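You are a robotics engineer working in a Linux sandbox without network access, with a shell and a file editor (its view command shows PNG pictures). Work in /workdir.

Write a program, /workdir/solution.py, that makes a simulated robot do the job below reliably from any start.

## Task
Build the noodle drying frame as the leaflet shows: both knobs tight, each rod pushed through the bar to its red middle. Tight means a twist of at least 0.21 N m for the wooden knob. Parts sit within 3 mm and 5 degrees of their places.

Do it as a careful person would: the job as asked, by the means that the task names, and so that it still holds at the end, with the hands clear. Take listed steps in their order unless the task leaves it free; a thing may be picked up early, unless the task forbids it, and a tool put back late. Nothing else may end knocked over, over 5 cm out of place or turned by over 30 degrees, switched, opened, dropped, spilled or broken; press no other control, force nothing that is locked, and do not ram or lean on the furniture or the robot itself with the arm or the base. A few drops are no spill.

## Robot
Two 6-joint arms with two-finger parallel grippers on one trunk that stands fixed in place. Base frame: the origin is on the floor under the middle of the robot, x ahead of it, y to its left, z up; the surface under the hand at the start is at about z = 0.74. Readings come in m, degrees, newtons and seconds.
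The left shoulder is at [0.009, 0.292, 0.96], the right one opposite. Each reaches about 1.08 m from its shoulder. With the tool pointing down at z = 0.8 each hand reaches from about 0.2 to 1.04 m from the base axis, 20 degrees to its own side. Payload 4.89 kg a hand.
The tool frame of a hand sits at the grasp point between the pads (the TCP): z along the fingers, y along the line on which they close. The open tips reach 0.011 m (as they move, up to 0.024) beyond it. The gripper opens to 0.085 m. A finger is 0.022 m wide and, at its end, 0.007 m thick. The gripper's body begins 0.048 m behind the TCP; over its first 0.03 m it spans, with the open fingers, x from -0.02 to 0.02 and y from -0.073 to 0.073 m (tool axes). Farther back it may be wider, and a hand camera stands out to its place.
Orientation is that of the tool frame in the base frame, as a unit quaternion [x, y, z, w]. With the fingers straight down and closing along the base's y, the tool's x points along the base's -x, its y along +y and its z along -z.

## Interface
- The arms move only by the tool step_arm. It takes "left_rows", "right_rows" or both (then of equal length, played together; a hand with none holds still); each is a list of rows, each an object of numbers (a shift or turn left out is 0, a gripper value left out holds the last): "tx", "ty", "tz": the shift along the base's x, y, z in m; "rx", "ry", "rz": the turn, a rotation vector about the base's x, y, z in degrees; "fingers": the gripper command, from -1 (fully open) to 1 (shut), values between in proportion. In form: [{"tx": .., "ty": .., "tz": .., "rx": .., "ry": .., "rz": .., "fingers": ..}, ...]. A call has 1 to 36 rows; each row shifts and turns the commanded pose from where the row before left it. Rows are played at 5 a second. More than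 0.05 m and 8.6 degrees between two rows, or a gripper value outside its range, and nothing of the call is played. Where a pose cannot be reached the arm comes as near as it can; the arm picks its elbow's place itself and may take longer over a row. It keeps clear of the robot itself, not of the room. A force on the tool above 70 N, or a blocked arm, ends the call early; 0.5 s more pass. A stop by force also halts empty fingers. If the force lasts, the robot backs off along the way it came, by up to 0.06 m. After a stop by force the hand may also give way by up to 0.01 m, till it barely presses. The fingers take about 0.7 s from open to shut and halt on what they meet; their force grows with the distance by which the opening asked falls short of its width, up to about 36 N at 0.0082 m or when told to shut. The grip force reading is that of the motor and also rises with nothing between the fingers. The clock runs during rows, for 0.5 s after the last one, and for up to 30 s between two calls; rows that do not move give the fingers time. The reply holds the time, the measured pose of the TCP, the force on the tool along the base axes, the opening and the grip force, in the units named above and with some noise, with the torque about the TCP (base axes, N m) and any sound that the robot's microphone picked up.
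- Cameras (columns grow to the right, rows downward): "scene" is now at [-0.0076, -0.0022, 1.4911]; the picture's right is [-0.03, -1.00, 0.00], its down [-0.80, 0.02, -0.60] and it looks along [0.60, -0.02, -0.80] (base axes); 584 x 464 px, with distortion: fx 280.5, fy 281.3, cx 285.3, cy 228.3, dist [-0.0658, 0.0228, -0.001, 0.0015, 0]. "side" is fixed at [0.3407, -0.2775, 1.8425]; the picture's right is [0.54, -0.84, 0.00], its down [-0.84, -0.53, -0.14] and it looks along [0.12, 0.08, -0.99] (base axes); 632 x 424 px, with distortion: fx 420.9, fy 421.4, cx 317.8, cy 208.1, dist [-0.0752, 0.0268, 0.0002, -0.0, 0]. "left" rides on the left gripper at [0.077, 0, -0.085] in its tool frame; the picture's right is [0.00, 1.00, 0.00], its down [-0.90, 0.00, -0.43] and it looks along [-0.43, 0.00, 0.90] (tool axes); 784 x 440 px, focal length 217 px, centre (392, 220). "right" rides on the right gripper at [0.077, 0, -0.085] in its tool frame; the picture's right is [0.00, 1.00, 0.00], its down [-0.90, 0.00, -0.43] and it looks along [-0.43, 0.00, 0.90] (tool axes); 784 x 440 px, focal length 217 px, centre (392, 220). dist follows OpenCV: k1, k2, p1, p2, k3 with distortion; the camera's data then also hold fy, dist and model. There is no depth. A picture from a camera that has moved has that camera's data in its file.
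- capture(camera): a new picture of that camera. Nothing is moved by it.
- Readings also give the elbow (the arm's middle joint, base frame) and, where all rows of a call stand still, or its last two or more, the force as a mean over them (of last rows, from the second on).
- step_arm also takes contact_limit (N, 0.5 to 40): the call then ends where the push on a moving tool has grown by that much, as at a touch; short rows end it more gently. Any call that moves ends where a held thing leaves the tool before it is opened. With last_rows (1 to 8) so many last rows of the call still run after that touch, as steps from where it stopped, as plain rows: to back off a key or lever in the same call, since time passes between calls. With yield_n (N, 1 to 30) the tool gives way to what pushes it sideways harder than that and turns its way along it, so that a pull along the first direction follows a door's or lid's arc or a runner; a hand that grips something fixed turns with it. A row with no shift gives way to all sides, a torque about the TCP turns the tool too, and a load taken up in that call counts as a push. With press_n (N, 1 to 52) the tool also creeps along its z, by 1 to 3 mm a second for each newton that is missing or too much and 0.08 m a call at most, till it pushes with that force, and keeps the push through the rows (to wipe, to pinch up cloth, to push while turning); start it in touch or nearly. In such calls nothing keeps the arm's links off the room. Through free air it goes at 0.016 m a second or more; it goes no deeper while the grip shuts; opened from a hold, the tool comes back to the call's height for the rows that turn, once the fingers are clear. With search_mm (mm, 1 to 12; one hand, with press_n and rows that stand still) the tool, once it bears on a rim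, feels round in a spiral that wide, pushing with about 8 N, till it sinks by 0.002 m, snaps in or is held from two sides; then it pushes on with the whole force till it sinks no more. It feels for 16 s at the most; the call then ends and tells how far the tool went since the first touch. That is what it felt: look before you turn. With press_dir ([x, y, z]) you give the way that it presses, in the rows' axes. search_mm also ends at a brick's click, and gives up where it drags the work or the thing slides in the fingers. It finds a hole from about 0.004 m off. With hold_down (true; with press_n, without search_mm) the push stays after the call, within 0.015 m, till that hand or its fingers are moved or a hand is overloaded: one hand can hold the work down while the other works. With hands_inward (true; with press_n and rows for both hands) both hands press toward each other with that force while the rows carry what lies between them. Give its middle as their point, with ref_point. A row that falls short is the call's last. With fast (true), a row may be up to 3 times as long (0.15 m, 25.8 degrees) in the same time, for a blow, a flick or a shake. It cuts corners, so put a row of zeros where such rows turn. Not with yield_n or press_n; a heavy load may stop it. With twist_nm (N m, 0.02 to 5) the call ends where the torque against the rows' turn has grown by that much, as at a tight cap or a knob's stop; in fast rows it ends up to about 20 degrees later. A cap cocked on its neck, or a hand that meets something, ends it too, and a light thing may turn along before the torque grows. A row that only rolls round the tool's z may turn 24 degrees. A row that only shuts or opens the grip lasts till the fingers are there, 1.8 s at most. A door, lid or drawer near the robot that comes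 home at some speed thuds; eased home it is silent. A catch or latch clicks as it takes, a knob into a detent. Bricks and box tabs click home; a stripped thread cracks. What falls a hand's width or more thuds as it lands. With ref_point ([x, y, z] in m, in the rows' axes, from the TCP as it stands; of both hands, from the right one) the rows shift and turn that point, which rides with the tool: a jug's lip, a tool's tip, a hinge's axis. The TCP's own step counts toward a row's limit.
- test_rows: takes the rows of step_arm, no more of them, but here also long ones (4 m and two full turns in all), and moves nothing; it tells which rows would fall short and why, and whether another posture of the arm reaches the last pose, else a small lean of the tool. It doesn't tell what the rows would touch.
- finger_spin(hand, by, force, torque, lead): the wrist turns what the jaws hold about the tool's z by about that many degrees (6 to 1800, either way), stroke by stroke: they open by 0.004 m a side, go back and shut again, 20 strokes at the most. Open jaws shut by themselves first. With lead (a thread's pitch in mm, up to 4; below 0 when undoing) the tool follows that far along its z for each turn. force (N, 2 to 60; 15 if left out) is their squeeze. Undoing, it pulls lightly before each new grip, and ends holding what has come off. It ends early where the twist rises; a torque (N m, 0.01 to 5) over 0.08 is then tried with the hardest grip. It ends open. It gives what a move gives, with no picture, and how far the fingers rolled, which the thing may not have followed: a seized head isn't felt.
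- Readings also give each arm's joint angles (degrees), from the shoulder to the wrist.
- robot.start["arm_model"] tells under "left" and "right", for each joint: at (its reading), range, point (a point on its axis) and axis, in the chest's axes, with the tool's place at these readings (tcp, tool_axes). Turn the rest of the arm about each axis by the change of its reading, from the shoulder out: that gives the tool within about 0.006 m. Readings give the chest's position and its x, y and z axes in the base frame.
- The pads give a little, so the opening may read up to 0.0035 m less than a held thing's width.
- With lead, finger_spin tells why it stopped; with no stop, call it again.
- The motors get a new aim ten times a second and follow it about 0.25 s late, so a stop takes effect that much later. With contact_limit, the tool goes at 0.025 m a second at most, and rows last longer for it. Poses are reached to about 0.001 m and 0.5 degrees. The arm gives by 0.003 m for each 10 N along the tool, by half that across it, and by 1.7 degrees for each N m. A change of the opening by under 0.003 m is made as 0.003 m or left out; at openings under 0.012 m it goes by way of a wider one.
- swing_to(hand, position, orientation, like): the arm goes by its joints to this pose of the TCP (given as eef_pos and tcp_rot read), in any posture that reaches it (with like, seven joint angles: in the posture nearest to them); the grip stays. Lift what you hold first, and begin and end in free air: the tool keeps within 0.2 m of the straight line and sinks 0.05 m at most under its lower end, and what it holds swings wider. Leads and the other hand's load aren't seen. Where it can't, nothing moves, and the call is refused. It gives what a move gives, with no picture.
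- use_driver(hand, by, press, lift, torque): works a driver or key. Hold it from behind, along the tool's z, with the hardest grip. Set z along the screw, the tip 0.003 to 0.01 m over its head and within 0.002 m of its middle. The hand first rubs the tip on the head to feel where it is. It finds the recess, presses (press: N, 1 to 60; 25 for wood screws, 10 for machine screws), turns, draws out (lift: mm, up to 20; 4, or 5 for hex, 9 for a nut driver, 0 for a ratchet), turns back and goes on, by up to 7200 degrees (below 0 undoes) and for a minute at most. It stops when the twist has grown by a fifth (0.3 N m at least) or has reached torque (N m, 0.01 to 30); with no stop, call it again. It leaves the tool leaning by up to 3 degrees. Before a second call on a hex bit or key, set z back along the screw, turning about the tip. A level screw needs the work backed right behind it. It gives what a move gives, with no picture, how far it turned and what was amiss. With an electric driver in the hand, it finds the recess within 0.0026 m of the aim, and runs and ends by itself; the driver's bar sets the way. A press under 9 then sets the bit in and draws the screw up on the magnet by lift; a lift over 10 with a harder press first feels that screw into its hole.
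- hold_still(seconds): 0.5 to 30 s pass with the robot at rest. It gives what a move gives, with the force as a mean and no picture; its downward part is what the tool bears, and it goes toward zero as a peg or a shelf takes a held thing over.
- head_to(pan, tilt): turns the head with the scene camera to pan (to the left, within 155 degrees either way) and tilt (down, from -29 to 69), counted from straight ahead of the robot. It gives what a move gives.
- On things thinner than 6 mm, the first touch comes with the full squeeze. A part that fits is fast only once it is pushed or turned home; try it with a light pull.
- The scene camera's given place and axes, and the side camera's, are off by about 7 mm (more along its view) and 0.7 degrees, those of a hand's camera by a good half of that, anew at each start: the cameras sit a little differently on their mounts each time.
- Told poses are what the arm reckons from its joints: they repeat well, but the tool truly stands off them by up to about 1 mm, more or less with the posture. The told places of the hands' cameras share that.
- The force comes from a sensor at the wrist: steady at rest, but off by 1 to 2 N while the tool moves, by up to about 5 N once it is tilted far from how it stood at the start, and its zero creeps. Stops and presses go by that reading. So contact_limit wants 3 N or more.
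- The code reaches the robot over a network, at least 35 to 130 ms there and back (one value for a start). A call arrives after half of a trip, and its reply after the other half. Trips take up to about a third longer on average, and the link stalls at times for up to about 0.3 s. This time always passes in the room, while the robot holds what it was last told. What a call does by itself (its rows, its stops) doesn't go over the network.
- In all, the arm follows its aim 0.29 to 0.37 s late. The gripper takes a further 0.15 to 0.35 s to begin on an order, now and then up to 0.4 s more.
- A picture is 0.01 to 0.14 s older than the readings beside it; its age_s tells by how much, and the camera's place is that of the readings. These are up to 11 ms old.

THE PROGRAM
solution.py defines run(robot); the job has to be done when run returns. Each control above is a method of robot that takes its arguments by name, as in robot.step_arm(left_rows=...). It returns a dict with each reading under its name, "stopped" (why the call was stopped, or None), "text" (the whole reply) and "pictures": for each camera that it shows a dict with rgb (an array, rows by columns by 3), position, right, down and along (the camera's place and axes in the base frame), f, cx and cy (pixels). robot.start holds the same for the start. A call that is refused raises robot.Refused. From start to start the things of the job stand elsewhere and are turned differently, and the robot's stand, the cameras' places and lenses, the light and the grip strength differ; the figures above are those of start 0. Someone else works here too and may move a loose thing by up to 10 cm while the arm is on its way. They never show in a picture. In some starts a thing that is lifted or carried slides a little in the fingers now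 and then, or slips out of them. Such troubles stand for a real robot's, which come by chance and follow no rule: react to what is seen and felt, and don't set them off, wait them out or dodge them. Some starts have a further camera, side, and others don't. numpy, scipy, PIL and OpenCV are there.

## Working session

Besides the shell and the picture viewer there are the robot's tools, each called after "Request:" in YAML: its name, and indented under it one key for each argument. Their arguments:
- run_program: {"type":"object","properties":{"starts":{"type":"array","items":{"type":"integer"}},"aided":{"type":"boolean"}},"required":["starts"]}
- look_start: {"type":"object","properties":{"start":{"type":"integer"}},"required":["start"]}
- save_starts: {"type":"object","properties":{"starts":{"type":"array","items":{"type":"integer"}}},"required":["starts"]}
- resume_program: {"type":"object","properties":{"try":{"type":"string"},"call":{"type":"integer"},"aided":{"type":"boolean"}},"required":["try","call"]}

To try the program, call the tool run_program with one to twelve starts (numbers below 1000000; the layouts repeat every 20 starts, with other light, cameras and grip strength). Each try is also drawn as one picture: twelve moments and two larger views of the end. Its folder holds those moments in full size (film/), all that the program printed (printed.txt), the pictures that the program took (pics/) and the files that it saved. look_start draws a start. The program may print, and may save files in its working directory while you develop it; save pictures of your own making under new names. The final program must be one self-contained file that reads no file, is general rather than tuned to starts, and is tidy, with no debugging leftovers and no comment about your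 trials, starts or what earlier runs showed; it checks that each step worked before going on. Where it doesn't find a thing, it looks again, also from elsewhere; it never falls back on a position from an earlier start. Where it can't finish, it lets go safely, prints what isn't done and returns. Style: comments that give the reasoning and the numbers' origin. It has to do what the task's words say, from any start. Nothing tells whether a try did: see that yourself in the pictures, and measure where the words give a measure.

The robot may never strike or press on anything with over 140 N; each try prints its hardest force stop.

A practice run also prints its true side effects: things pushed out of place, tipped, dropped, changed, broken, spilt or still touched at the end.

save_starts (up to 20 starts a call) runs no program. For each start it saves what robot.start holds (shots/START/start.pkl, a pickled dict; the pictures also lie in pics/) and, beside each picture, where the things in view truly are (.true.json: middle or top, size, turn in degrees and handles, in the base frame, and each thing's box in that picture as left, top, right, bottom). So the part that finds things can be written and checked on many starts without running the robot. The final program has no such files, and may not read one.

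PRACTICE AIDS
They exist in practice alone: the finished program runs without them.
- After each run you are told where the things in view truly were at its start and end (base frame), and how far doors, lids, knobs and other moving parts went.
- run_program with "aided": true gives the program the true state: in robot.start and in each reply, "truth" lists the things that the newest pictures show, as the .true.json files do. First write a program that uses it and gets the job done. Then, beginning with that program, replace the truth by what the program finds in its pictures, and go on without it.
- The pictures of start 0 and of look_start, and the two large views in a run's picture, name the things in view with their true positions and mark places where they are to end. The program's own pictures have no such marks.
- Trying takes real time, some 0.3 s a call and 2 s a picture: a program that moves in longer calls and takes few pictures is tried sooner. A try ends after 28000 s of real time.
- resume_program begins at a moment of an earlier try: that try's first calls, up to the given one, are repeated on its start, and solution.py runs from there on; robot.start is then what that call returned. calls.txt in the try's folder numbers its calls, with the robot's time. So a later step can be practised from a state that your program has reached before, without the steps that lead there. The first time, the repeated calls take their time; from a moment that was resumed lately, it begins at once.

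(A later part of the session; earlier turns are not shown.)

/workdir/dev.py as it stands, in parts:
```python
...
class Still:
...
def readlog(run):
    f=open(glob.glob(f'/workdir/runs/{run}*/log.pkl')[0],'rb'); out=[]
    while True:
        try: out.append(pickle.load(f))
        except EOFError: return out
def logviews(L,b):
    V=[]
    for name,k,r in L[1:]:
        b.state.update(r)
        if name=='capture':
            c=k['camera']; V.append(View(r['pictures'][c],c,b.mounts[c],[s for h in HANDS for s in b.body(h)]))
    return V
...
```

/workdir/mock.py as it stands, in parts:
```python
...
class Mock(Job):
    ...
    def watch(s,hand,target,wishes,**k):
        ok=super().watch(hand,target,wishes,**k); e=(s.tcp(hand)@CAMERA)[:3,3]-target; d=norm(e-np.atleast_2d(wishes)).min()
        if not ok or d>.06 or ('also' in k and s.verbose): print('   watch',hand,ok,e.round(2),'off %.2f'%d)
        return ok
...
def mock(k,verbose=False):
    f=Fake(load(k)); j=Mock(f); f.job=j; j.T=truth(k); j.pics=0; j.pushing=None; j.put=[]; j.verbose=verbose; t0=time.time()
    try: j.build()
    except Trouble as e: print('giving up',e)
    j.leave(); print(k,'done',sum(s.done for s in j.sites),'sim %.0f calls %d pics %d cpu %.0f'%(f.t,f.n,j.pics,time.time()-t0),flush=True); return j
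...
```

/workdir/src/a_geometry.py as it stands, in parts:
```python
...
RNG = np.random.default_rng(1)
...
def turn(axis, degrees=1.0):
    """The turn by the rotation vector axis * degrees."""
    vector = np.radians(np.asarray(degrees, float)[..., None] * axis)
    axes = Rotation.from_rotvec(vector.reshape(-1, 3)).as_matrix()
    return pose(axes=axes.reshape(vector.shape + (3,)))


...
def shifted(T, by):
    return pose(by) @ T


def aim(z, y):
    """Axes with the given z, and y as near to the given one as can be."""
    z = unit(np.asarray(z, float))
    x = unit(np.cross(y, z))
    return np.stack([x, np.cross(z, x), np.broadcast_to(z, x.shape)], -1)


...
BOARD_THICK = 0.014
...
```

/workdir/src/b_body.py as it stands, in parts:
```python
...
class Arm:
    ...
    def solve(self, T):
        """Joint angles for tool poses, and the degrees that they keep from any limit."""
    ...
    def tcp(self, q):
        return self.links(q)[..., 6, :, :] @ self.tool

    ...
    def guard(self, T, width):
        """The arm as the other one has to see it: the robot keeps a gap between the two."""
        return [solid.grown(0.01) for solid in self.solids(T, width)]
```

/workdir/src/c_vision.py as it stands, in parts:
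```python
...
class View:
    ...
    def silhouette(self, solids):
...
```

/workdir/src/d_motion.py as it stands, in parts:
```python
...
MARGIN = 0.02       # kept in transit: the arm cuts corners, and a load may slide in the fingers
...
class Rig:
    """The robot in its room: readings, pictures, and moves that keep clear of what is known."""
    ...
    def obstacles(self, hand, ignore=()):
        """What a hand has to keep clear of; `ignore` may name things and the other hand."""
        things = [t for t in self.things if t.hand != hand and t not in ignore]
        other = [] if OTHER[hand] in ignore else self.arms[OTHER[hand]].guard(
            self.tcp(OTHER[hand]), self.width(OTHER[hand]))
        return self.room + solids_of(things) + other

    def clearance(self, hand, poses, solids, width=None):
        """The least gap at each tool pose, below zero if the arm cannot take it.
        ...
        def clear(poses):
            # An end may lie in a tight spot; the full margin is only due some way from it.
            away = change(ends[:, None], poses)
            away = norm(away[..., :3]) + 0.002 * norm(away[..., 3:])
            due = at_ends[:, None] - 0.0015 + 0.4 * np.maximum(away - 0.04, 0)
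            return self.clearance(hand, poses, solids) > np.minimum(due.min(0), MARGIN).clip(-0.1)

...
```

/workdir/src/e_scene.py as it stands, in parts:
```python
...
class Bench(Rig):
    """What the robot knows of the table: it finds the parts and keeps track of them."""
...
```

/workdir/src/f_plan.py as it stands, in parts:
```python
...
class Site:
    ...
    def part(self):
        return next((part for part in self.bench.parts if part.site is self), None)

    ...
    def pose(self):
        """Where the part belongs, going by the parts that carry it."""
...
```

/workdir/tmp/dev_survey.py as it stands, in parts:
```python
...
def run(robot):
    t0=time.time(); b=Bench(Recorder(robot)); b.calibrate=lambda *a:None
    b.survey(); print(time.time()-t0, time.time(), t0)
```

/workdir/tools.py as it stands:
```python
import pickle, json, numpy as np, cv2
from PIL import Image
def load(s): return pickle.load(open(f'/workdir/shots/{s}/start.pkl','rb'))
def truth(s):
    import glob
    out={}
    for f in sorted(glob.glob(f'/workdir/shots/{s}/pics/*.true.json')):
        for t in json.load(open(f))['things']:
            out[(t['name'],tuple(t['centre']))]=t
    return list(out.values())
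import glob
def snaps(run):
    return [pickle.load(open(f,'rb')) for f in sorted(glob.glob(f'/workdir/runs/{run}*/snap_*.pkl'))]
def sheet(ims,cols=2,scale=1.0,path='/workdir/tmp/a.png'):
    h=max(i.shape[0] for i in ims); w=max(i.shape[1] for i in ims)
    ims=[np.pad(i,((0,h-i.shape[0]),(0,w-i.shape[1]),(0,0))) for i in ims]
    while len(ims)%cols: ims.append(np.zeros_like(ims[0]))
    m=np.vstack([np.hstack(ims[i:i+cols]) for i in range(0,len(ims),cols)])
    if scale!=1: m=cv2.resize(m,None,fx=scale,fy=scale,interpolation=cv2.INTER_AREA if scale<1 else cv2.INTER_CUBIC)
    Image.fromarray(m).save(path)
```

```bash
cd /workdir && cat > tmp/q.py <<'E'
import sys; sys.argv=['x']
exec(open('/workdir/mock.py').read().split("if __name__")[0])
class Stop(Exception): pass
oc=choose
def choose(rig,part,site):
    p=oc(rig,part,site)
    if site.kind=='rod' and rig.steadying:
        global J,P,S; J,P,S=rig,part,site; raise Stop
    return p
try: mock(16,False)
except Stop: pass
print(J.arms['left'].limits, J.arms['left'].solve(J.tcp('left')), J.tcp('left'))
h='right'; O=J.obstacles(h,[P]); nO=len(J.arms['left'].guard(J.tcp('left'),.03))
for lean in (0,10,20,30,40):
  for roll in (-15,0,15,30,45):
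    T=pose(S.pose()[:3,3]-0.05*X)@turn(X,roll)@turn(Y,-lean)@pose((0,0,0),aim(-Z,Y))@pose(-0.016*Z)
    w=shifted(T,-np.linspace(0,.158,6)[:,None]*X)
    c=[J.clearance(h,w,[o],.01).min() for o in O]; k=int(np.argmin(c))
    print(lean,roll,T[:3,2].round(2),J.arms[h].solve(w)[0][-1].round(),J.clearance(h,w,O,.01).round(3),k-len(O)+nO, J.clearance(h,w,[],.01).min().round(3))
E
python3 tmp/q.py
```

```text
   watch right True [ 0.13 -0.15  0.07] off 0.07
   watch right True [-0.06 -0.19  0.04] off 0.06
   watch right True [-0.01 -0.22  0.05] off 0.08
[[-170.  170.]
 [ -95.  112.]
 [   2.  164.]
 [ -66.  273.]
 [-170.  170.]
 [-175.  175.]] (array([-29.5158,   1.9755, 118.1378,  84.9901,  44.5325,  45.3852]), array(19.5325)) [[ 0.     -1.     -0.      0.505 ]
 [-0.5736  0.     -0.8192  0.3195]
 [ 0.8192  0.     -0.5736  0.992 ]
 [ 0.      0.      0.      1.    ]]
0 -15 [ 0.   -0.26 -0.97] [62. 40. 54. 81. 97. 63.] [-0.016  0.003  0.009  0.002 -0.015 -0.032] -28 0.03
0 0 [ 0.  0. -1.] [ 60.  30.  72. 102.  90.  60.] [ 0.012  0.012  0.004 -0.005  0.005  0.005] -28 0.03
0 15 [ 0.    0.26 -0.97] [ 57.  24.  87. 123.  82.  58.] [0.013 0.012 0.019 0.029 0.03  0.023] -28 0.03
0 30 [ 0.    0.5  -0.87] [ 53.  20. 100. 145.  73.  57.] [0.014 0.028 0.03  0.03  0.03  0.029] 0 0.03
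0 45 [ 0.    0.71 -0.71] [ 50.  20. 110. 168.  63.  59.] [0.015 0.03  0.03  0.03  0.03  0.03 ] -18 0.03
10 -15 [ 0.17 -0.25 -0.95] [ 65.  38.  59.  88. 105.  65.] [-0.002  0.004 -0.006 -0.023 -0.029 -0.028] -28 0.03
10 0 [ 0.17  0.   -0.98] [ 63.  29.  76. 110.  99.  63.] [ 0.011 -0.002 -0.004  0.007  0.016 -0.012] 16 0.03
10 15 [ 0.17  0.25 -0.95] [ 60.  23.  90. 131.  91.  61.] [0.009 0.018 0.028 0.03  0.022 0.01 ] -28 0.03
10 30 [ 0.17  0.49 -0.85] [ 57.  20. 103. 153.  83.  62.] [0.014 0.03  0.03  0.03  0.022 0.014] 0 0.03
10 45 [ 0.17  0.7  -0.7 ] [ 54.  20. 112. 176.  74.  64.] [0.015 0.03  0.03  0.03  0.03  0.017] 0 0.03
20 -15 [ 0.34 -0.24 -0.91] [ 68.  36.  65.  95. 114.  67.] [ 0.005 -0.012 -0.029 -0.025 -0.037 -0.063] 16 0.03
20 0 [ 0.34  0.   -0.94] [ 66.  28.  80. 117. 108.  65.] [-0.005 -0.005  0.005  0.007 -0.024 -0.052] 16 0.03
20 15 [ 0.34  0.24 -0.91] [ 64.  23.  93. 138. 102.  64.] [ 0.012  0.022  0.03   0.021  0.006 -0.002] 16 0.03
20 30 [ 0.34  0.47 -0.81] [ 61.  20. 104. 160.  94.  65.] [ 0.015  0.03   0.03   0.022  0.006 -0.003] 15 0.03
20 45 [ 0.34  0.66 -0.66] [ 58.  22. 113. 183.  87.  68.] [ 0.014  0.028  0.03   0.029  0.014 -0.   ] 15 0.03
30 -15 [ 0.5  -0.22 -0.84] [ 71.  35.  70. 102. 123.  68.] [-0.016 -0.032 -0.023 -0.05  -0.078 -0.105] 16 0.03
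30 0 [ 0.5   0.   -0.87] [ 69.  29.  83. 123. 118.  67.] [-0.01  -0.    -0.007 -0.037 -0.059 -0.073] 16 0.03
30 15 [ 0.5   0.22 -0.84] [ 68.  24.  95. 145. 112.  67.] [ 0.011  0.021  0.021  0.004 -0.009 -0.018] 15 0.03
30 30 [ 0.5   0.43 -0.75] [ 65.  23. 105. 166. 106.  68.] [ 0.014  0.029  0.022  0.004 -0.009 -0.018] 15 0.03
30 45 [ 0.5   0.61 -0.61] [ 63.  24. 112. 188. 100.  71.] [ 0.013  0.021  0.026  0.01  -0.005 -0.018] 15 0.03
40 -15 [ 0.64 -0.2  -0.74] [ 74.  35.  75. 109. 132.  69.] [-0.032 -0.032 -0.061 -0.089 -0.115 -0.119] 16 0.03
40 0 [ 0.64  0.   -0.77] [ 72.  30.  86. 130. 128.  68.] [-0.012 -0.015 -0.046 -0.063 -0.076 -0.074] 16 0.03
40 15 [ 0.64  0.2  -0.74] [ 71.  27.  96. 151. 123.  68.] [ 0.003  0.013  0.003 -0.012 -0.026 -0.036] 15 0.03
40 30 [ 0.64  0.38 -0.66] [ 69.  26. 104. 172. 118.  70.] [ 0.008  0.017  0.007 -0.011 -0.025 -0.034] 15 0.03
40 45 [ 0.64  0.54 -0.54] [ 68.  28. 110. 192. 113.  73.] [-0.001  0.007  0.008 -0.009 -0.024 -0.034] 15 0.03
```

```bash
cd /workdir && cat > sub.py <<'E'
def sub(f,a,b):
    f='/workdir/src/'+[x for x in __import__('os').listdir('/workdir/src') if x.startswith(f)][0]
    s=open(f).read(); assert s.count(a)==1,(f,a,s.count(a)); open(f,'w').write(s.replace(a,b))
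E
python3 - <<'E'
from sub import sub
sub('d','''(0.1, 0, 0.12))])
''','''(0.1, 0, 0.12))])
        # There may be room to wind the wrist at one end only.
        q = arm.solve(nodes)[0]
        nodes = np.concatenate([nodes, arm.tcp(np.column_stack([q[:, :5], q[::-1, 5]]))])
''')
sub('f',"        return cost + 3 * (tools[..., 2, 0] > 0.1)      # the camera is better on the lower side",
"        return cost + 5 * (tools[..., 0, 0] > 0.3)      # the camera is better on the near side")
sub('f','''        poses = shifted(poses, (bench.table_z + BOARD_THICK
''','''        poses = shifted(poses, (bench.table_z + BOARD_THICK + 0.005 * (part.kind == 'rod')
''')
sub('f','''key=costs.item)[:18:3]]
        return poses[best], costs[best]
''','''key=costs.item)[:18:3]]
        if part.kind == 'rod' and part.hand:    # where it lay before, it will not roll away
            return np.concatenate([part.last[None], poses[best]]), np.append(-10, costs[best])
        return poses[best], costs[best]
''')
sub('g','''        part.hand, site, part.site = hand, part.site, None
        if site is None:
''','''        part.hand, site, part.site = hand, part.site, None
        if site is None:
            part.last = part.pose
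''')
sub('g',"shifted(tool, -0.008 * Z), limit=3)","shifted(tool, -0.01 * Z), limit=3)")
E
sed -i 's/if not ok or d>.06 or/if not ok or d>.1 or/' mock.py
(timeout 500 python3 mock.py 0 1 2 3 4 5 6 7 8 9 > tmp/m1.txt 2>&1 & timeout 500 python3 mock.py 10 11 12 13 14 15 16 17 18 19 > tmp/m2.txt 2>&1; wait); cat tmp/m1.txt tmp/m2.txt
```

```text
0 done 11 sim 931 calls 250 pics 124 cpu 13
1 done 11 sim 928 calls 249 pics 124 cpu 13
2 done 11 sim 934 calls 250 pics 124 cpu 14
3 done 11 sim 918 calls 248 pics 124 cpu 12
4 done 11 sim 925 calls 249 pics 124 cpu 12
5 done 11 sim 1033 calls 291 pics 142 cpu 14
   watch right False [-0.03 -0.33  0.39] off 0.40
bar: no clear way for the left arm
bar: no clear way for the left arm
6 done 11 sim 954 calls 259 pics 128 cpu 20
rod at +100 mm: no clear way for the right arm
rod at +100 mm: no clear way for the right arm
7 done 11 sim 1076 calls 305 pics 142 cpu 22
8 done 11 sim 1042 calls 293 pics 144 cpu 15
   watch right False [-0.1  -0.04  0.37] off 0.28
knob at -140 mm: the knob cannot be fitted as it is held
knob at -140 mm: the knob cannot be fitted as it is held
9 done 11 sim 968 calls 265 pics 130 cpu 16
10 done 11 sim 919 calls 249 pics 124 cpu 12
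rod at +100 mm: no clear way for the right arm
rod at +100 mm: no clear way for the right arm
rod at +100 mm: no clear way for the right arm
11 done 11 sim 1088 calls 311 pics 143 cpu 22
12 done 11 sim 936 calls 249 pics 124 cpu 13
13 done 11 sim 931 calls 250 pics 124 cpu 12
14 done 11 sim 924 calls 247 pics 124 cpu 12
15 done 11 sim 923 calls 249 pics 124 cpu 11
rod at +100 mm: no clear way for the right arm
rod at +100 mm: no clear way for the right arm
rod at +100 mm: no clear way for the right arm
rod at +100 mm: no clear way for the right arm
rod at +100 mm: no clear way for the right arm
rod at +100 mm: no clear way for the right arm
rod at +100 mm: no clear way for the right arm
rod at +100 mm: no clear way for the right arm
rod at +100 mm: no clear way for the right arm
rod at +100 mm: no clear way for the right arm
giving up too many tries at the rod at +100 mm
16 done 5 sim 979 calls 238 pics 91 cpu 12
17 done 11 sim 957 calls 263 pics 132 cpu 14
18 done 11 sim 924 calls 249 pics 124 cpu 15
19 done 11 sim 930 calls 249 pics 124 cpu 14
```

```bash
cd /workdir && cat > tmp/q.py <<'E'
import sys; K=int(sys.argv[1]); sys.argv=['x']
exec(open('/workdir/mock.py').read().split("if __name__")[0])
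class Stop(Exception): pass
ot=Rig.travel
def travel(s,hand,goal):
    try: ot(s,hand,goal)
    except Trouble:
        global J,H,G; J,H,G=s,hand,goal; raise Stop
Rig.travel=travel
try: mock(K,True)
except Stop: pass
O=J.obstacles(H); E=np.array([J.tcp(H),G]); print(H,E,J.arms[H].solve(E),J.clearance(H,E,O))
names=['room%d'%i for i in range(len(J.room))]+[t.kind for t in J.things if t.hand!=H and t.pose is not None for _ in t.shape.solids]; names+=['arm%d'%i for i in range(len(O)-len(names))]
for up,back,near in ((0,0,0),(0.06, 0, 0), (0.14, 0, 0), (0.28, 0, 0),(0, 0.07, 0), (0.1, 0.1, 0), (0.1, 0, 0.12)):
    T=shifted(G,up*Z-back*G[:3,2]-near*X)[None]; c=[J.clearance(H,T,[o])[0] for o in O]; k=int(np.argmin(c)); print(up,back,near,'%.3f'%c[k],names[k],J.clearance(H,T,[]))
q=J.arms[H].solve(E)[0]
for T in J.arms[H].tcp(np.linspace(q[0],q[1],14)):
    c=[J.clearance(H,T[None],[o])[0] for o in O]; k=int(np.argmin(c)); print(T[:3,3],'%.3f'%c[k],names[k])
E
python3 tmp/q.py 16 | tail -42 | cut -c1-200; python3 tmp/q.py 7 | tail -36 | cut -c1-200
```

```text
   post left w32+24 hold [-16.   0.   9.] pick z[-0.5   0.   -0.87] x[-0.9  0.   0.5] place z[ 0.87  0.   -0.5 ] x[-0.5  0.  -0.9] q[ 45.  36. 124. 211. 128.  27.]
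   watch right True [ 0.07 -0.15  0.04] off 0.03
   post left w32+24 hold [-17.   0.  14.] pick z[-0.64  0.   -0.77] x[-0.8  0.   0.6] place z[ 0.77  0.   -0.64] x[-0.6  0.  -0.8] q[ -1.  17. 155. 223.  89.  -1.]
   watch right True [ 0.13 -0.15  0.07] off 0.07
   bar left w30+24 hold [ 0. 16. -0.] pick z[-0. -0. -1.] x[-0.  1. -0.] place z[-0. -0. -1.] x[-0.  1. -0.] q[ 16.   5. 106. 111.  90. -74.]
   watch right True [-0.21 -0.11  0.07] off 0.01
   knob left w31+24 hold [ 0.  0. 21.] pick z[-0. -0. -1.] x[ 0.3  1.  -0. ] place z[-0. -0. -1.] x[ 1.   0.3 -0. ] q[  30.   15.   89.  104.   90. -135.]
   watch right True [-0.06 -0.19  0.04] off 0.06
   knob left w31+24 hold [ 4.  0. 27.] pick z[-0.17  0.   -0.98] x[-1.   0.   0.2] place z[ 0.15  0.09 -0.98] x[0.9 0.5 0.2] q[   3.   -8.  116.  116.   95. -148.]
   watch right True [-0.01 -0.22  0.05] off 0.08
   rod right w10+13 hold [-16.  -4. -53.] pick z[ 0.17  0.25 -0.95] x[-1.   0.  -0.2] place z[ 0.17  0.25 -0.95] x[-1.   0.  -0.2] q[ 49.  31.  78. 126.  88.  50.]
right [[[-0.9848 -0.      0.1736  0.4971]
  [ 0.0449  0.9659  0.2549 -0.0723]
  [-0.1677  0.2588 -0.9513  0.8421]
  [ 0.      0.      0.      1.    ]]

 [[-0.9848  0.      0.1736  0.2941]
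  [ 0.0449  0.9659  0.2549  0.2457]
  [-0.1677  0.2588 -0.9513  1.0001]
  [ 0.      0.      0.      1.    ]]] (array([[ 19.9774,  19.0979, 124.3658, 158.206 ,  79.622 ,  22.6285],
       [ 60.1625,  22.6294,  90.3359, 130.8828,  91.3686,  61.2523]]), array([39.6342, 63.6314])) [ 0.0207 -0.0052]
0 0 0 -0.005 arm15 [0.03]
0.06 0 0 0.009 arm16 [0.03]
0.14 0 0 0.001 arm17 [0.03]
0.28 0 0 -0.011 arm17 [0.03]
0 0.07 0 0.019 arm16 [0.03]
0.1 0.1 0 0.014 arm17 [0.03]
0.1 0 0.12 -0.052 arm16 [0.03]
[ 0.497  -0.0723  0.8421] 0.021 post
[ 0.4935 -0.0466  0.8513] -0.004 post
[ 0.4881 -0.0204  0.8611] -0.020 bar
[0.4806 0.006  0.8714] -0.023 bar
[0.4711 0.0325 0.8822] -0.014 bar
[0.4596 0.059  0.8935] -0.014 bar
[0.4459 0.0851 0.9054] -0.001 bar
[0.4302 0.1108 0.9177] 0.015 bar
[0.4124 0.1359 0.9304] 0.030 room0
[0.3925 0.1602 0.9436] 0.030 room0
[0.3707 0.1835 0.9572] 0.025 bar
[0.3469 0.2056 0.9711] 0.011 bar
[0.3213 0.2264 0.9855] 0.006 bar
[0.294  0.2457 1.0001] -0.005 arm15
   post left w32+24 hold [-17.   0.  14.] pick z[-0.64  0.   -0.77] x[-0.8  0.   0.6] place z[ 0.77  0.   -0.64] x[-0.6  0.  -0.8] q[ 51.  34. 110. 181. 126.  38.]
   watch right True [ 0.07 -0.15  0.04] off 0.03
   post left w32+24 hold [-17.   0.  14.] pick z[-0.64  0.   -0.77] x[-0.8  0.   0.6] place z[ 0.77  0.   -0.64] x[-0.6  0.  -0.8] q[ 20.  20. 146. 214. 105.  13.]
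   watch right True [ 0.13 -0.15  0.07] off 0.07
   bar right w30+24 hold [ 0. 16.  0.] pick z[-0.  0. -1.] x[-0. -1.  0.] place z[-0.  0. -1.] x[-0. -1. -0.] q[ 35.  22.  85. 107.  90. -55.]
   watch left True [-0.2   0.12  0.06] off 0.02
   knob left w31+13 hold [ 0.  0. 21.] pick z[-0. -0. -1.] x[ 0.5  0.9 -0. ] place z[-0.  0. -1.] x[ 1. -0. -0.] q[  37.   25.   76.  100.   90. -143.]
   watch right True [-0.16 -0.14  0.04] off 0.09
   knob left w31+13 hold [-14.   0.  -8.] pick z[-0.87  0.   -0.5 ] x[-0.5  0.   0.9] place z[-0.   -0.77 -0.64] x[ 0.   0.6 -0.8] q[ -36.   31.  117.  113.   52. -138.]
   down knob [0.55  0.41  0.769] tilt 70
   knob left w31+24 hold [-12.   0.  10.] pick z[ 0.    0.34 -0.94] x[-0.   0.9  0.3] place z[-0.   -0.77 -0.64] x[ 0.   0.6 -0.8] q[ -36.   31.  117.  113.   52. -138.]
   down knob [0.55  0.41  0.769] tilt 0
   knob left w31+24 hold [ 0.  0. 21.] pick z[-0. -0. -1.] x[-0.  1. -0.] place z[-0. -0. -1.] x[ 0.9  0.5 -0. ] q[  12.    1.  105.  106.   90. -138.]
   watch right True [ 0.04 -0.21  0.04] off 0.07
   rod right w10+13 hold [-15.   0. -58.] pick z[ 0.5   0.   -0.87] x[-0.9  0.  -0.5] place z[ 0.5  -0.   -0.87] x[-0.9  0.  -0.5] q[ 53.  23.  93. 136. 113.  49.]
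   rod right w10+13 hold [-15.   0. -58.] pick z[ 0.5   0.   -0.87] x[-0.9  0.  -0.5] place z[ 0.5  -0.   -0.87] x[-0.9  0.  -0.5] q[ 50.  19.  99. 139. 113.  46.]
   rod right w10+13 hold [-15.   0. -58.] pick z[ 0.5   0.   -0.87] x[-0.9  0.  -0.5] place z[ 0.5  -0.   -0.87] x[-0.9  0.  -0.5] q[ 48.  15. 105. 142. 112.  44.]
   rod right w10+13 hold [-15.   0. -58.] pick z[ 0.5   0.   -0.87] x[-0.9  0.  -0.5] place z[ 0.5  -0.   -0.87] x[-0.9  0.  -0.5] q[ 45.  11. 111. 144. 111.  40.]
   rod right w10+13 hold [-16.   0. -56.] pick z[ 0.34  0.   -0.94] x[-0.9  0.  -0.3] place z[ 0.34 -0.   -0.94] x[-0.9  0.  -0.3] q[ 38.   7. 111. 134. 102.  36.]
   rod right w10+24 hold [-16.   0. -56.] pick z[ 0.34  0.   -0.94] x[-0.9  0.  -0.3] place z[ 0.34 -0.   -0.94] x[-0.9  0.  -0.3] q[ 34.   3. 116. 135. 101.  33.]
7 done 11 sim 998 calls 277 pics 136 cpu 13Traceback (most recent call last):
  File "/workdir/tmp/q.py", line 12, in <module>
    O=J.obstacles(H); E=np.array([J.tcp(H),G]); print(H,E,J.arms[H].solve(E),J.clearance(H,E,O))
      ^
NameError: name 'J' is not defined
```

```bash
cd /workdir && cat > tmp/q.py <<'E'
exec(open('/workdir/dev.py').read())
ims=[]
for s in (17,19):
    L=readlog(f'008_start{s}'); b=Bench(Still(L[0][2])); V=logviews(L,b)
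    for v in (V[0],V[-1]):
        im=np.clip(v.rgb,0,255).astype(np.uint8)
        for so in v.robot:
            m=v.silhouette([so]); im[cv2.morphologyEx(m,cv2.MORPH_GRADIENT,np.ones((2,2),np.uint8))>0]=(255,0,0)
        ims.append(im)
a=b.arms['left']; print(a.points,a.axes,a.home,a.offset); print([(m,p.round(3),q.round(3),r) for m,p,q,r in a.tubes])
sheet(ims,2,1.3)
E
python3 tmp/q.py
```

```text
[[0.0599 0.4201 0.96  ]
 [0.0691 0.2824 0.96  ]
 [0.1157 0.4168 1.3814]
 [0.5052 0.4427 1.3461]
 [0.5137 0.316  1.3461]
 [0.6135 0.3225 1.2462]] [[ 0.      0.     -1.    ]
 [-0.0663  0.9978  0.    ]
 [-0.0663  0.9978  0.    ]
 [ 0.0663 -0.9978  0.    ]
 [ 0.9978  0.0663  0.001 ]
 [-0.001   0.0007  1.    ]] [-3.8   7.49 87.66 95.21 89.96 -3.83] -0.13401689626740368
[(1, array([0.06, 0.42, 0.96]), array([0.073, 0.227, 0.96 ]), 0.07), (2, array([0.069, 0.282, 0.96 ]), array([0.125, 0.279, 1.381]), 0.06), (2, array([0.128, 0.238, 1.381]), array([0.114, 0.444, 1.381]), 0.065), (3, array([0.116, 0.417, 1.381]), array([0.505, 0.443, 1.346]), 0.05), (3, array([0.503, 0.481, 1.346]), array([0.514, 0.316, 1.346]), 0.046), (4, array([0.479, 0.314, 1.346]), array([0.613, 0.323, 1.346]), 0.046), (5, array([0.613, 0.323, 1.381]), array([0.614, 0.322, 1.246]), 0.046)]
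```

View /workdir/tmp/a.png

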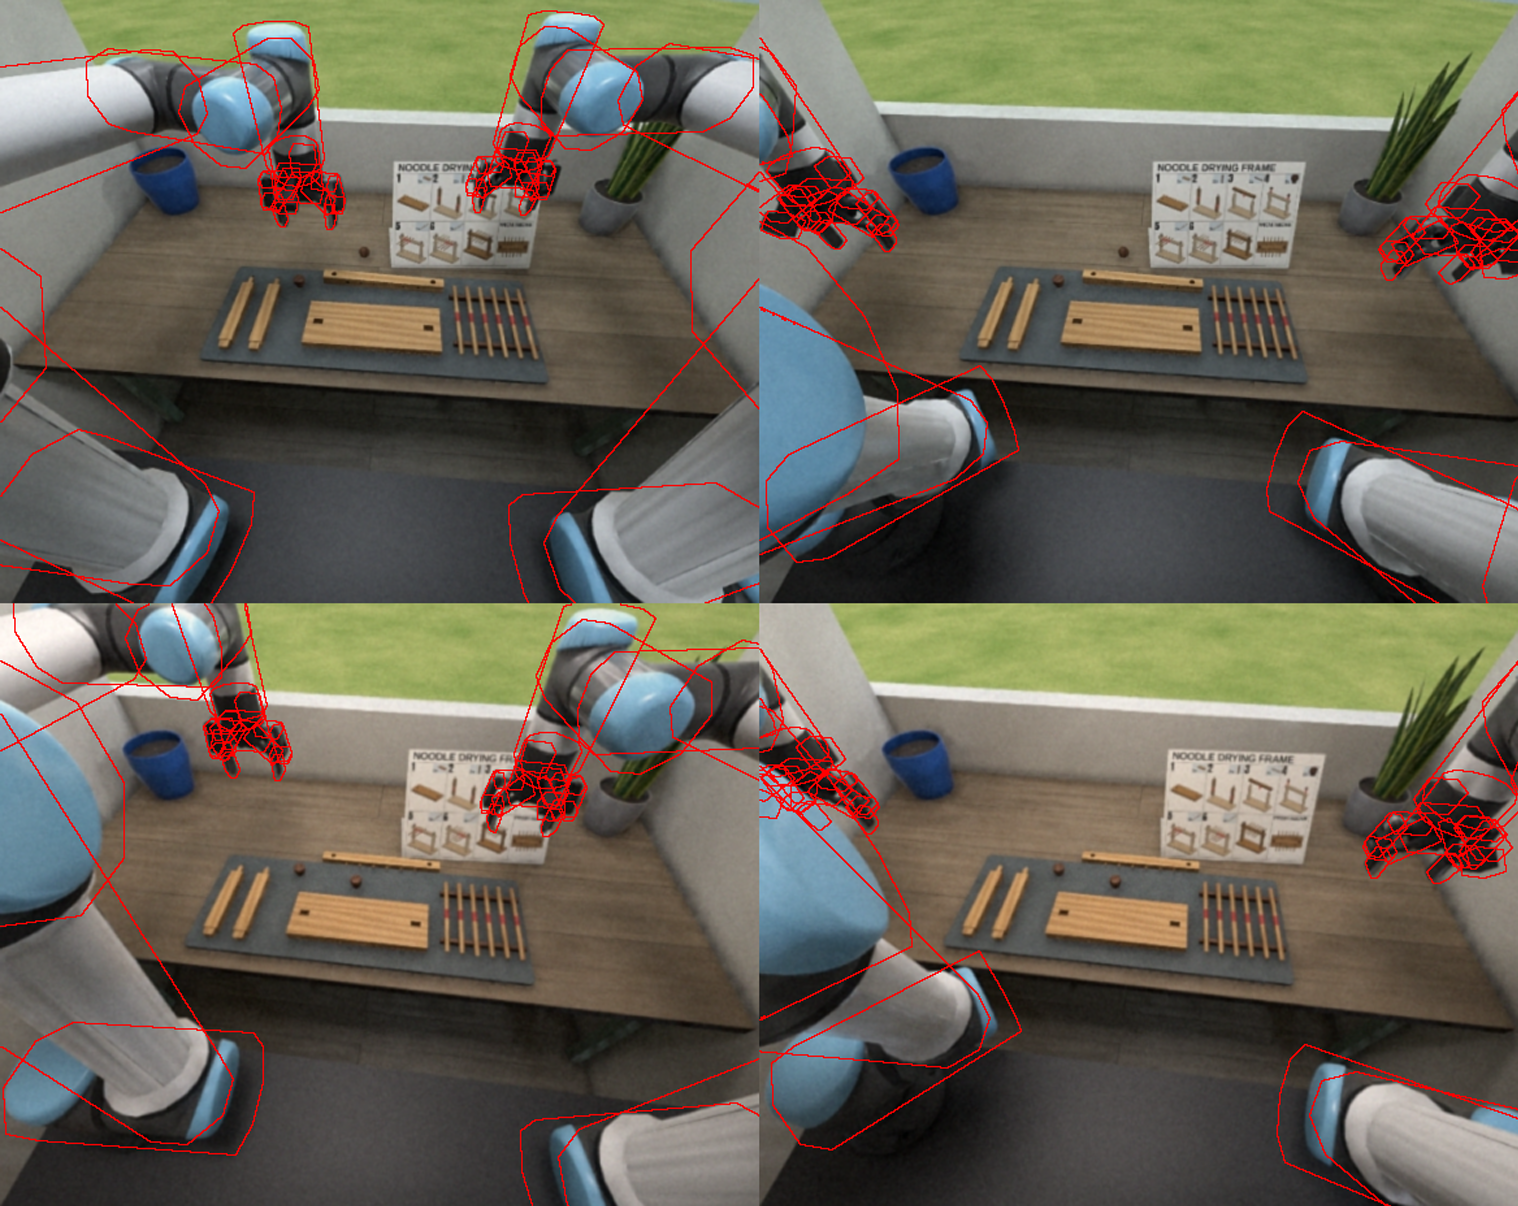

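```bash
cd /workdir && python3 - <<'E'
from sub import sub
sub('b',"shoulder + 0.4 * out, 0.07","shoulder + 0.25 * out, 0.07")
sub('d','''        def clear(poses):
''','''        def clear(poses, margin):
''')
sub('d',"np.minimum(due.min(0), MARGIN).clip(-0.1)","np.minimum(due.min(0), margin).clip(-0.1)")
sub('d','''        for more in (0, 40, 120) if at_ends[1] > 0 else ():
''','''        efforts = [(0, MARGIN), (50, MARGIN), (120, MARGIN * 0.6), (200, MARGIN * 0.4)]
        for more, margin in efforts if at_ends[1] > 0 else ():
''')
sub('d','''            net = np.concatenate([nodes, shifted(extra, RNG.uniform(0, 0.25, (more, 1)) * Z)])
            net = np.concatenate([ends, net[clear(net)]])
''','''            extra = shifted(extra, RNG.uniform([-0.2, 0, 0], [0.05, 0, 0.25], (more, 3)))
            net = np.concatenate([nodes, extra])
            net = np.concatenate([ends, net[clear(net, margin)]])
''')
sub('d',"if not (clear(run[::5]).all() and clear(run).all()):","if not (clear(run[::5], margin).all() and clear(run, margin).all()):")
E
(python3 mock.py 16 6 > tmp/m1.txt 2>&1 & python3 mock.py 9 11 > tmp/m2.txt 2>&1; wait); cat tmp/m1.txt tmp/m2.txt | cut -c1-200
```

```text
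   post left w32+24 hold [-16.   0.   9.] pick z[-0.5   0.   -0.87] x[-0.9  0.   0.5] place z[ 0.87  0.   -0.5 ] x[-0.5  0.  -0.9] q[ 45.  36. 124. 211. 128.  27.]
   watch right True [ 0.07 -0.15  0.04] off 0.03
   post left w32+24 hold [-17.   0.  14.] pick z[-0.64  0.   -0.77] x[-0.8  0.   0.6] place z[ 0.77  0.   -0.64] x[-0.6  0.  -0.8] q[ -1.  17. 155. 223.  89.  -1.]
   watch right True [ 0.13 -0.15  0.07] off 0.07
   bar left w30+24 hold [ 0. 16. -0.] pick z[-0. -0. -1.] x[-0.  1. -0.] place z[-0. -0. -1.] x[-0.  1. -0.] q[ 16.   5. 106. 111.  90. -74.]
   watch right True [-0.2  -0.1   0.06] off 0.01
   knob left w31+24 hold [ 0.  0. 21.] pick z[-0. -0. -1.] x[ 0.3  1.  -0. ] place z[-0. -0. -1.] x[ 1.   0.3 -0. ] q[  30.   15.   89.  104.   90. -135.]
   watch right True [ 0.12 -0.15 -0.01] off 0.07
   knob left w31+24 hold [ 4.  0. 27.] pick z[-0.17  0.   -0.98] x[-1.   0.   0.2] place z[ 0.15  0.09 -0.98] x[0.9 0.5 0.2] q[   3.   -8.  116.  116.   95. -148.]
   watch right True [ 0.08 -0.2   0.05] off 0.09
   rod right w10+13 hold [-16.  -4. -53.] pick z[ 0.17  0.25 -0.95] x[-1.   0.  -0.2] place z[ 0.17  0.25 -0.95] x[-1.   0.  -0.2] q[ 49.  31.  78. 126.  88.  50.]
   rod right w10+13 hold [-15.   0. -58.] pick z[ 0.5   0.   -0.87] x[-0.9  0.  -0.5] place z[ 0.5   0.22 -0.84] x[-0.9  0.1 -0.5] q[ 53.  26.  93. 149. 105.  53.]
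   rod right w10+13 hold [-15.   0. -58.] pick z[ 0.5   0.   -0.87] x[-0.9  0.  -0.5] place z[ 0.5   0.22 -0.84] x[-0.9  0.1 -0.5] q[ 50.  22. 100. 152. 104.  51.]
   rod right w10+13 hold [-15.   0. -58.] pick z[ 0.5   0.   -0.87] x[-0.9  0.  -0.5] place z[ 0.5  -0.   -0.87] x[-0.9  0.  -0.5] q[ 52.  21.  96. 137. 113.  47.]
   rod right w10+13 hold [-15.   0. -58.] pick z[ 0.5   0.   -0.87] x[-0.9  0.  -0.5] place z[ 0.5  -0.   -0.87] x[-0.9  0.  -0.5] q[ 49.  17. 103. 140. 112.  45.]
   rod right w10+24 hold [-15.   0. -58.] pick z[ 0.5   0.   -0.87] x[-0.9  0.  -0.5] place z[ 0.5  -0.   -0.87] x[-0.9  0.  -0.5] q[ 46.  13. 108. 143. 111.  42.]
16 done 11 sim 922 calls 247 pics 124 cpu 12
   post left w32+24 hold [-14.   0.  77.] pick z[-0.77  0.   -0.64] x[-0.6  0.   0.8] place z[ 0.64  0.   -0.77] x[-0.8  0.  -0.6] q[ 58.  31.  93. 148. 123.  51.]
   watch right False [-0.03 -0.33  0.39] off 0.40
   post left w32+24 hold [-16.   0.   9.] pick z[-0.5   0.   -0.87] x[-0.9  0.   0.5] place z[ 0.87  0.   -0.5 ] x[-0.5  0.  -0.9] q[ 42.  31. 139. 223. 125.  24.]
   watch right True [-0.15 -0.19  0.04] off 0.11
   bar left w30+24 hold [  0.  15. -62.] pick z[ 0.12 -0.63 -0.77] x[-0.1  0.8 -0.6] place z[-0.   -0.64 -0.77] x[-0.   0.8 -0.6] q[ 16.   4. 121. 138.  52. -70.]
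bar: no clear way for the left arm
   bar left w30+24 hold [  0.  15. -62.] pick z[ 0.12 -0.63 -0.77] x[-0.1  0.8 -0.6] place z[-0.   -0.64 -0.77] x[-0.   0.8 -0.6] q[ 16.   4. 121. 138.  52. -70.]
   watch right True [-0.21 -0.11  0.07] off 0.00
   knob left w31+13 hold [ 0.  3. 21.] pick z[-0.   -0.17 -0.98] x[ 0.   1.  -0.2] place z[-0.17  0.   -0.98] x[ 1.  -0.  -0.2] q[  44.   36.   57.   86.   83. -136.]
   watch right True [-0.11 -0.17  0.02] off 0.06
   knob left w31+24 hold [ 0.  0. 24.] pick z[-0.07 -0.06 -1.  ] x[ 0.6  0.8 -0.1] place z[-0. -0. -1.] x[ 1.   0.3 -0. ] q[  25.    3.  103.  106.   90. -140.]
   watch right True [-0.06 -0.2   0.05] off 0.07
   rod right w10+13 hold [-15.   0. -58.] pick z[ 0.5   0.   -0.87] x[-0.9  0.  -0.5] place z[ 0.5  -0.   -0.87] x[-0.9  0.  -0.5] q[ 50.  10. 112. 142. 113.  46.]
   rod right w10+13 hold [-17.   0. -53.] pick z[ 0.17  0.   -0.98] x[-1.   0.  -0.2] place z[ 0.17 -0.   -0.98] x[-1.   0.  -0.2] q[ 40.   7. 107. 121.  96.  40.]
   rod right w10+13 hold [-17.   0. -53.] pick z[ 0.17  0.   -0.98] x[-1.   0.  -0.2] place z[ 0.17 -0.   -0.98] x[-1.   0.  -0.2] q[ 37.   2. 112. 122.  96.  36.]
   rod right w10+13 hold [-17.   0. -53.] pick z[ 0.17  0.   -0.98] x[-1.   0.  -0.2] place z[ 0.17 -0.   -0.98] x[-1.   0.  -0.2] q[ 33.  -2. 116. 123.  95.  32.]
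   rod right w10+13 hold [-17.   0. -50.] pick z[ 0.  0. -1.] x[-1.  0. -0.] place z[ 0. -0. -1.] x[-1.  0. -0.] q[ 25.  -3. 114. 111.  90.  25.]
   rod right w10+24 hold [-17.   0. -53.] pick z[ 0.17  0.   -0.98] x[-1.   0.  -0.2] place z[ 0.17 -0.   -0.98] x[-1.   0.  -0.2] q[ 23. -11. 124. 123.  94.  22.]
6 done 11 sim 916 calls 246 pics 124 cpu 22
   post left w32+24 hold [-17.   0.  14.] pick z[-0.64  0.   -0.77] x[-0.8  0.   0.6] place z[ 0.77  0.   -0.64] x[-0.6  0.  -0.8] q[ 51.  34. 110. 181. 126.  38.]
   watch right True [ 0.07 -0.15  0.04] off 0.03
   post left w32+24 hold [-17.   0.  14.] pick z[-0.64  0.   -0.77] x[-0.8  0.   0.6] place z[ 0.77  0.   -0.64] x[-0.6  0.  -0.8] q[ 20.  20. 146. 214. 105.  13.]
   watch right True [ 0.13 -0.15  0.07] off 0.07
   bar right w30+24 hold [ 0. 16.  0.] pick z[-0. -0. -1.] x[ 0.2 -1.   0. ] place z[-0.  0. -1.] x[-0. -1. -0.] q[ 35.  22.  85. 107.  90. -55.]
   watch left True [-0.2   0.12  0.06] off 0.02
   watch right False [-0.1  -0.04  0.37] off 0.28
   knob right w31+24 hold [ 5.  1. 20.] pick z[-0.33 -0.09 -0.94] x[-0.9 -0.2  0.3] place z[ 0.33 -0.09 -0.94] x[ 0.9 -0.2  0.3] q[  29.    4.  109.  127.  104. -138.]
   watch left True [-0.04  0.21  0.04] off 0.07
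   knob left w31+24 hold [ 0.  0. 21.] pick z[-0. -0. -1.] x[ 0.5  0.9 -0. ] place z[-0. -0. -1.] x[ 0.9  0.5 -0. ] q[  12.    1.  105.  106.   90. -138.]
   watch right True [ 0.16 -0.12  0.05] off 0.06
   rod right w10+13 hold [-15.   0. -58.] pick z[ 0.5   0.   -0.87] x[-0.9  0.  -0.5] place z[ 0.5  -0.   -0.87] x[-0.9  0.  -0.5] q[ 53.  23.  93. 136. 113.  49.]
   rod right w10+13 hold [-15.   0. -58.] pick z[ 0.5   0.   -0.87] x[-0.9  0.  -0.5] place z[ 0.5  -0.   -0.87] x[-0.9  0.  -0.5] q[ 50.  19.  99. 139. 113.  46.]
   rod right w10+13 hold [-15.   0. -58.] pick z[ 0.5   0.   -0.87] x[-0.9  0.  -0.5] place z[ 0.5  -0.   -0.87] x[-0.9  0.  -0.5] q[ 48.  15. 105. 142. 112.  43.]
   rod right w10+13 hold [-15.   0. -58.] pick z[ 0.5   0.   -0.87] x[-0.9  0.  -0.5] place z[ 0.5  -0.   -0.87] x[-0.9  0.  -0.5] q[ 45.  11. 111. 144. 111.  40.]
   rod right w10+13 hold [-16.   0. -56.] pick z[ 0.34  0.   -0.94] x[-0.9  0.  -0.3] place z[ 0.34 -0.   -0.94] x[-0.9  0.  -0.3] q[ 38.   7. 111. 134. 102.  36.]
   rod right w10+24 hold [-16.   0. -56.] pick z[ 0.34  0.   -0.94] x[-0.9  0.  -0.3] place z[ 0.34 -0.   -0.94] x[-0.9  0.  -0.3] q[ 34.   3. 116. 135. 101.  33.]
9 done 11 sim 934 calls 249 pics 124 cpu 13
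   post left w32+24 hold [-17.   0.  14.] pick z[-0.64  0.   -0.77] x[-0.8  0.   0.6] place z[ 0.77  0.   -0.64] x[-0.6  0.  -0.8] q[ 51.  34. 110. 181. 126.  38.]
   watch right True [ 0.05 -0.16  0.02] off 0.05
   post left w32+24 hold [-17.   0.  14.] pick z[-0.64  0.   -0.77] x[-0.8  0.   0.6] place z[ 0.77  0.   -0.64] x[-0.6  0.  -0.8] q[ 20.  20. 146. 214. 105.  13.]
   watch right True [-0.1  -0.17  0.02] off 0.06
   bar right w30+24 hold [ 0. 16.  0.] pick z[-0.  0. -1.] x[-0.2 -1.   0. ] place z[-0.  0. -1.] x[-0. -1. -0.] q[ 35.  22.  85. 107.  90. -55.]
   watch left True [-0.2   0.11  0.07] off 0.01
   knob left w31+24 hold [ 0.  0. 21.] pick z[-0. -0. -1.] x[ 0.5  0.9 -0. ] place z[-0.  0. -1.] x[ 1. -0. -0.] q[  37.   25.   76.  100.   90. -143.]
   watch right True [ 0.09 -0.17  0.04] off 0.05
   knob left w31+7 hold [-14.   0.  -8.] pick z[-0.87 -0.   -0.5 ] x[-0.5 -0.   0.9] place z[-0.   -0.77 -0.64] x[ 0.   0.6 -0.8] q[ -36.   31.  117.  113.   52. -138.]
   down knob [0.55  0.41  0.769] tilt 70
   knob left w31+24 hold [-12.   0.  10.] pick z[ 0.    0.34 -0.94] x[-0.   0.9  0.3] place z[-0.   -0.77 -0.64] x[ 0.   0.6 -0.8] q[ -36.   31.  117.  113.   52. -138.]
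   down knob [0.55  0.41  0.769] tilt 0
   knob left w31+24 hold [ 0.  0. 21.] pick z[-0. -0. -1.] x[-0.  1. -0.] place z[-0. -0. -1.] x[ 0.9  0.5 -0. ] q[  12.    1.  105.  106.   90. -138.]
   watch right True [-0.   -0.21  0.04] off 0.06
   rod right w10+13 hold [-15.   0. -58.] pick z[ 0.5   0.   -0.87] x[-0.9  0.  -0.5] place z[ 0.5  -0.   -0.87] x[-0.9  0.  -0.5] q[ 53.  23.  93. 136. 113.  49.]
   rod right w10+13 hold [-15.   0. -58.] pick z[ 0.5   0.   -0.87] x[-0.9  0.  -0.5] place z[ 0.5  -0.   -0.87] x[-0.9  0.  -0.5] q[ 50.  19.  99. 139. 113.  46.]
   rod right w10+13 hold [-15.   0. -58.] pick z[ 0.5   0.   -0.87] x[-0.9  0.  -0.5] place z[ 0.5  -0.   -0.87] x[-0.9  0.  -0.5] q[ 48.  15. 105. 142. 112.  44.]
   rod right w10+13 hold [-15.   0. -58.] pick z[ 0.5   0.   -0.87] x[-0.9  0.  -0.5] place z[ 0.5  -0.   -0.87] x[-0.9  0.  -0.5] q[ 45.  11. 111. 144. 111.  40.]
   rod right w10+13 hold [-16.   0. -56.] pick z[ 0.34  0.   -0.94] x[-0.9  0.  -0.3] place z[ 0.34 -0.   -0.94] x[-0.9  0.  -0.3] q[ 38.   7. 111. 134. 102.  36.]
   rod right w10+24 hold [-16.   0. -56.] pick z[ 0.34  0.   -0.94] x[-0.9  0.  -0.3] place z[ 0.34 -0.   -0.94] x[-0.9  0.  -0.3] q[ 34.   3. 116. 135. 101.  33.]
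11 done 11 sim 998 calls 277 pics 136 cpu 14
```

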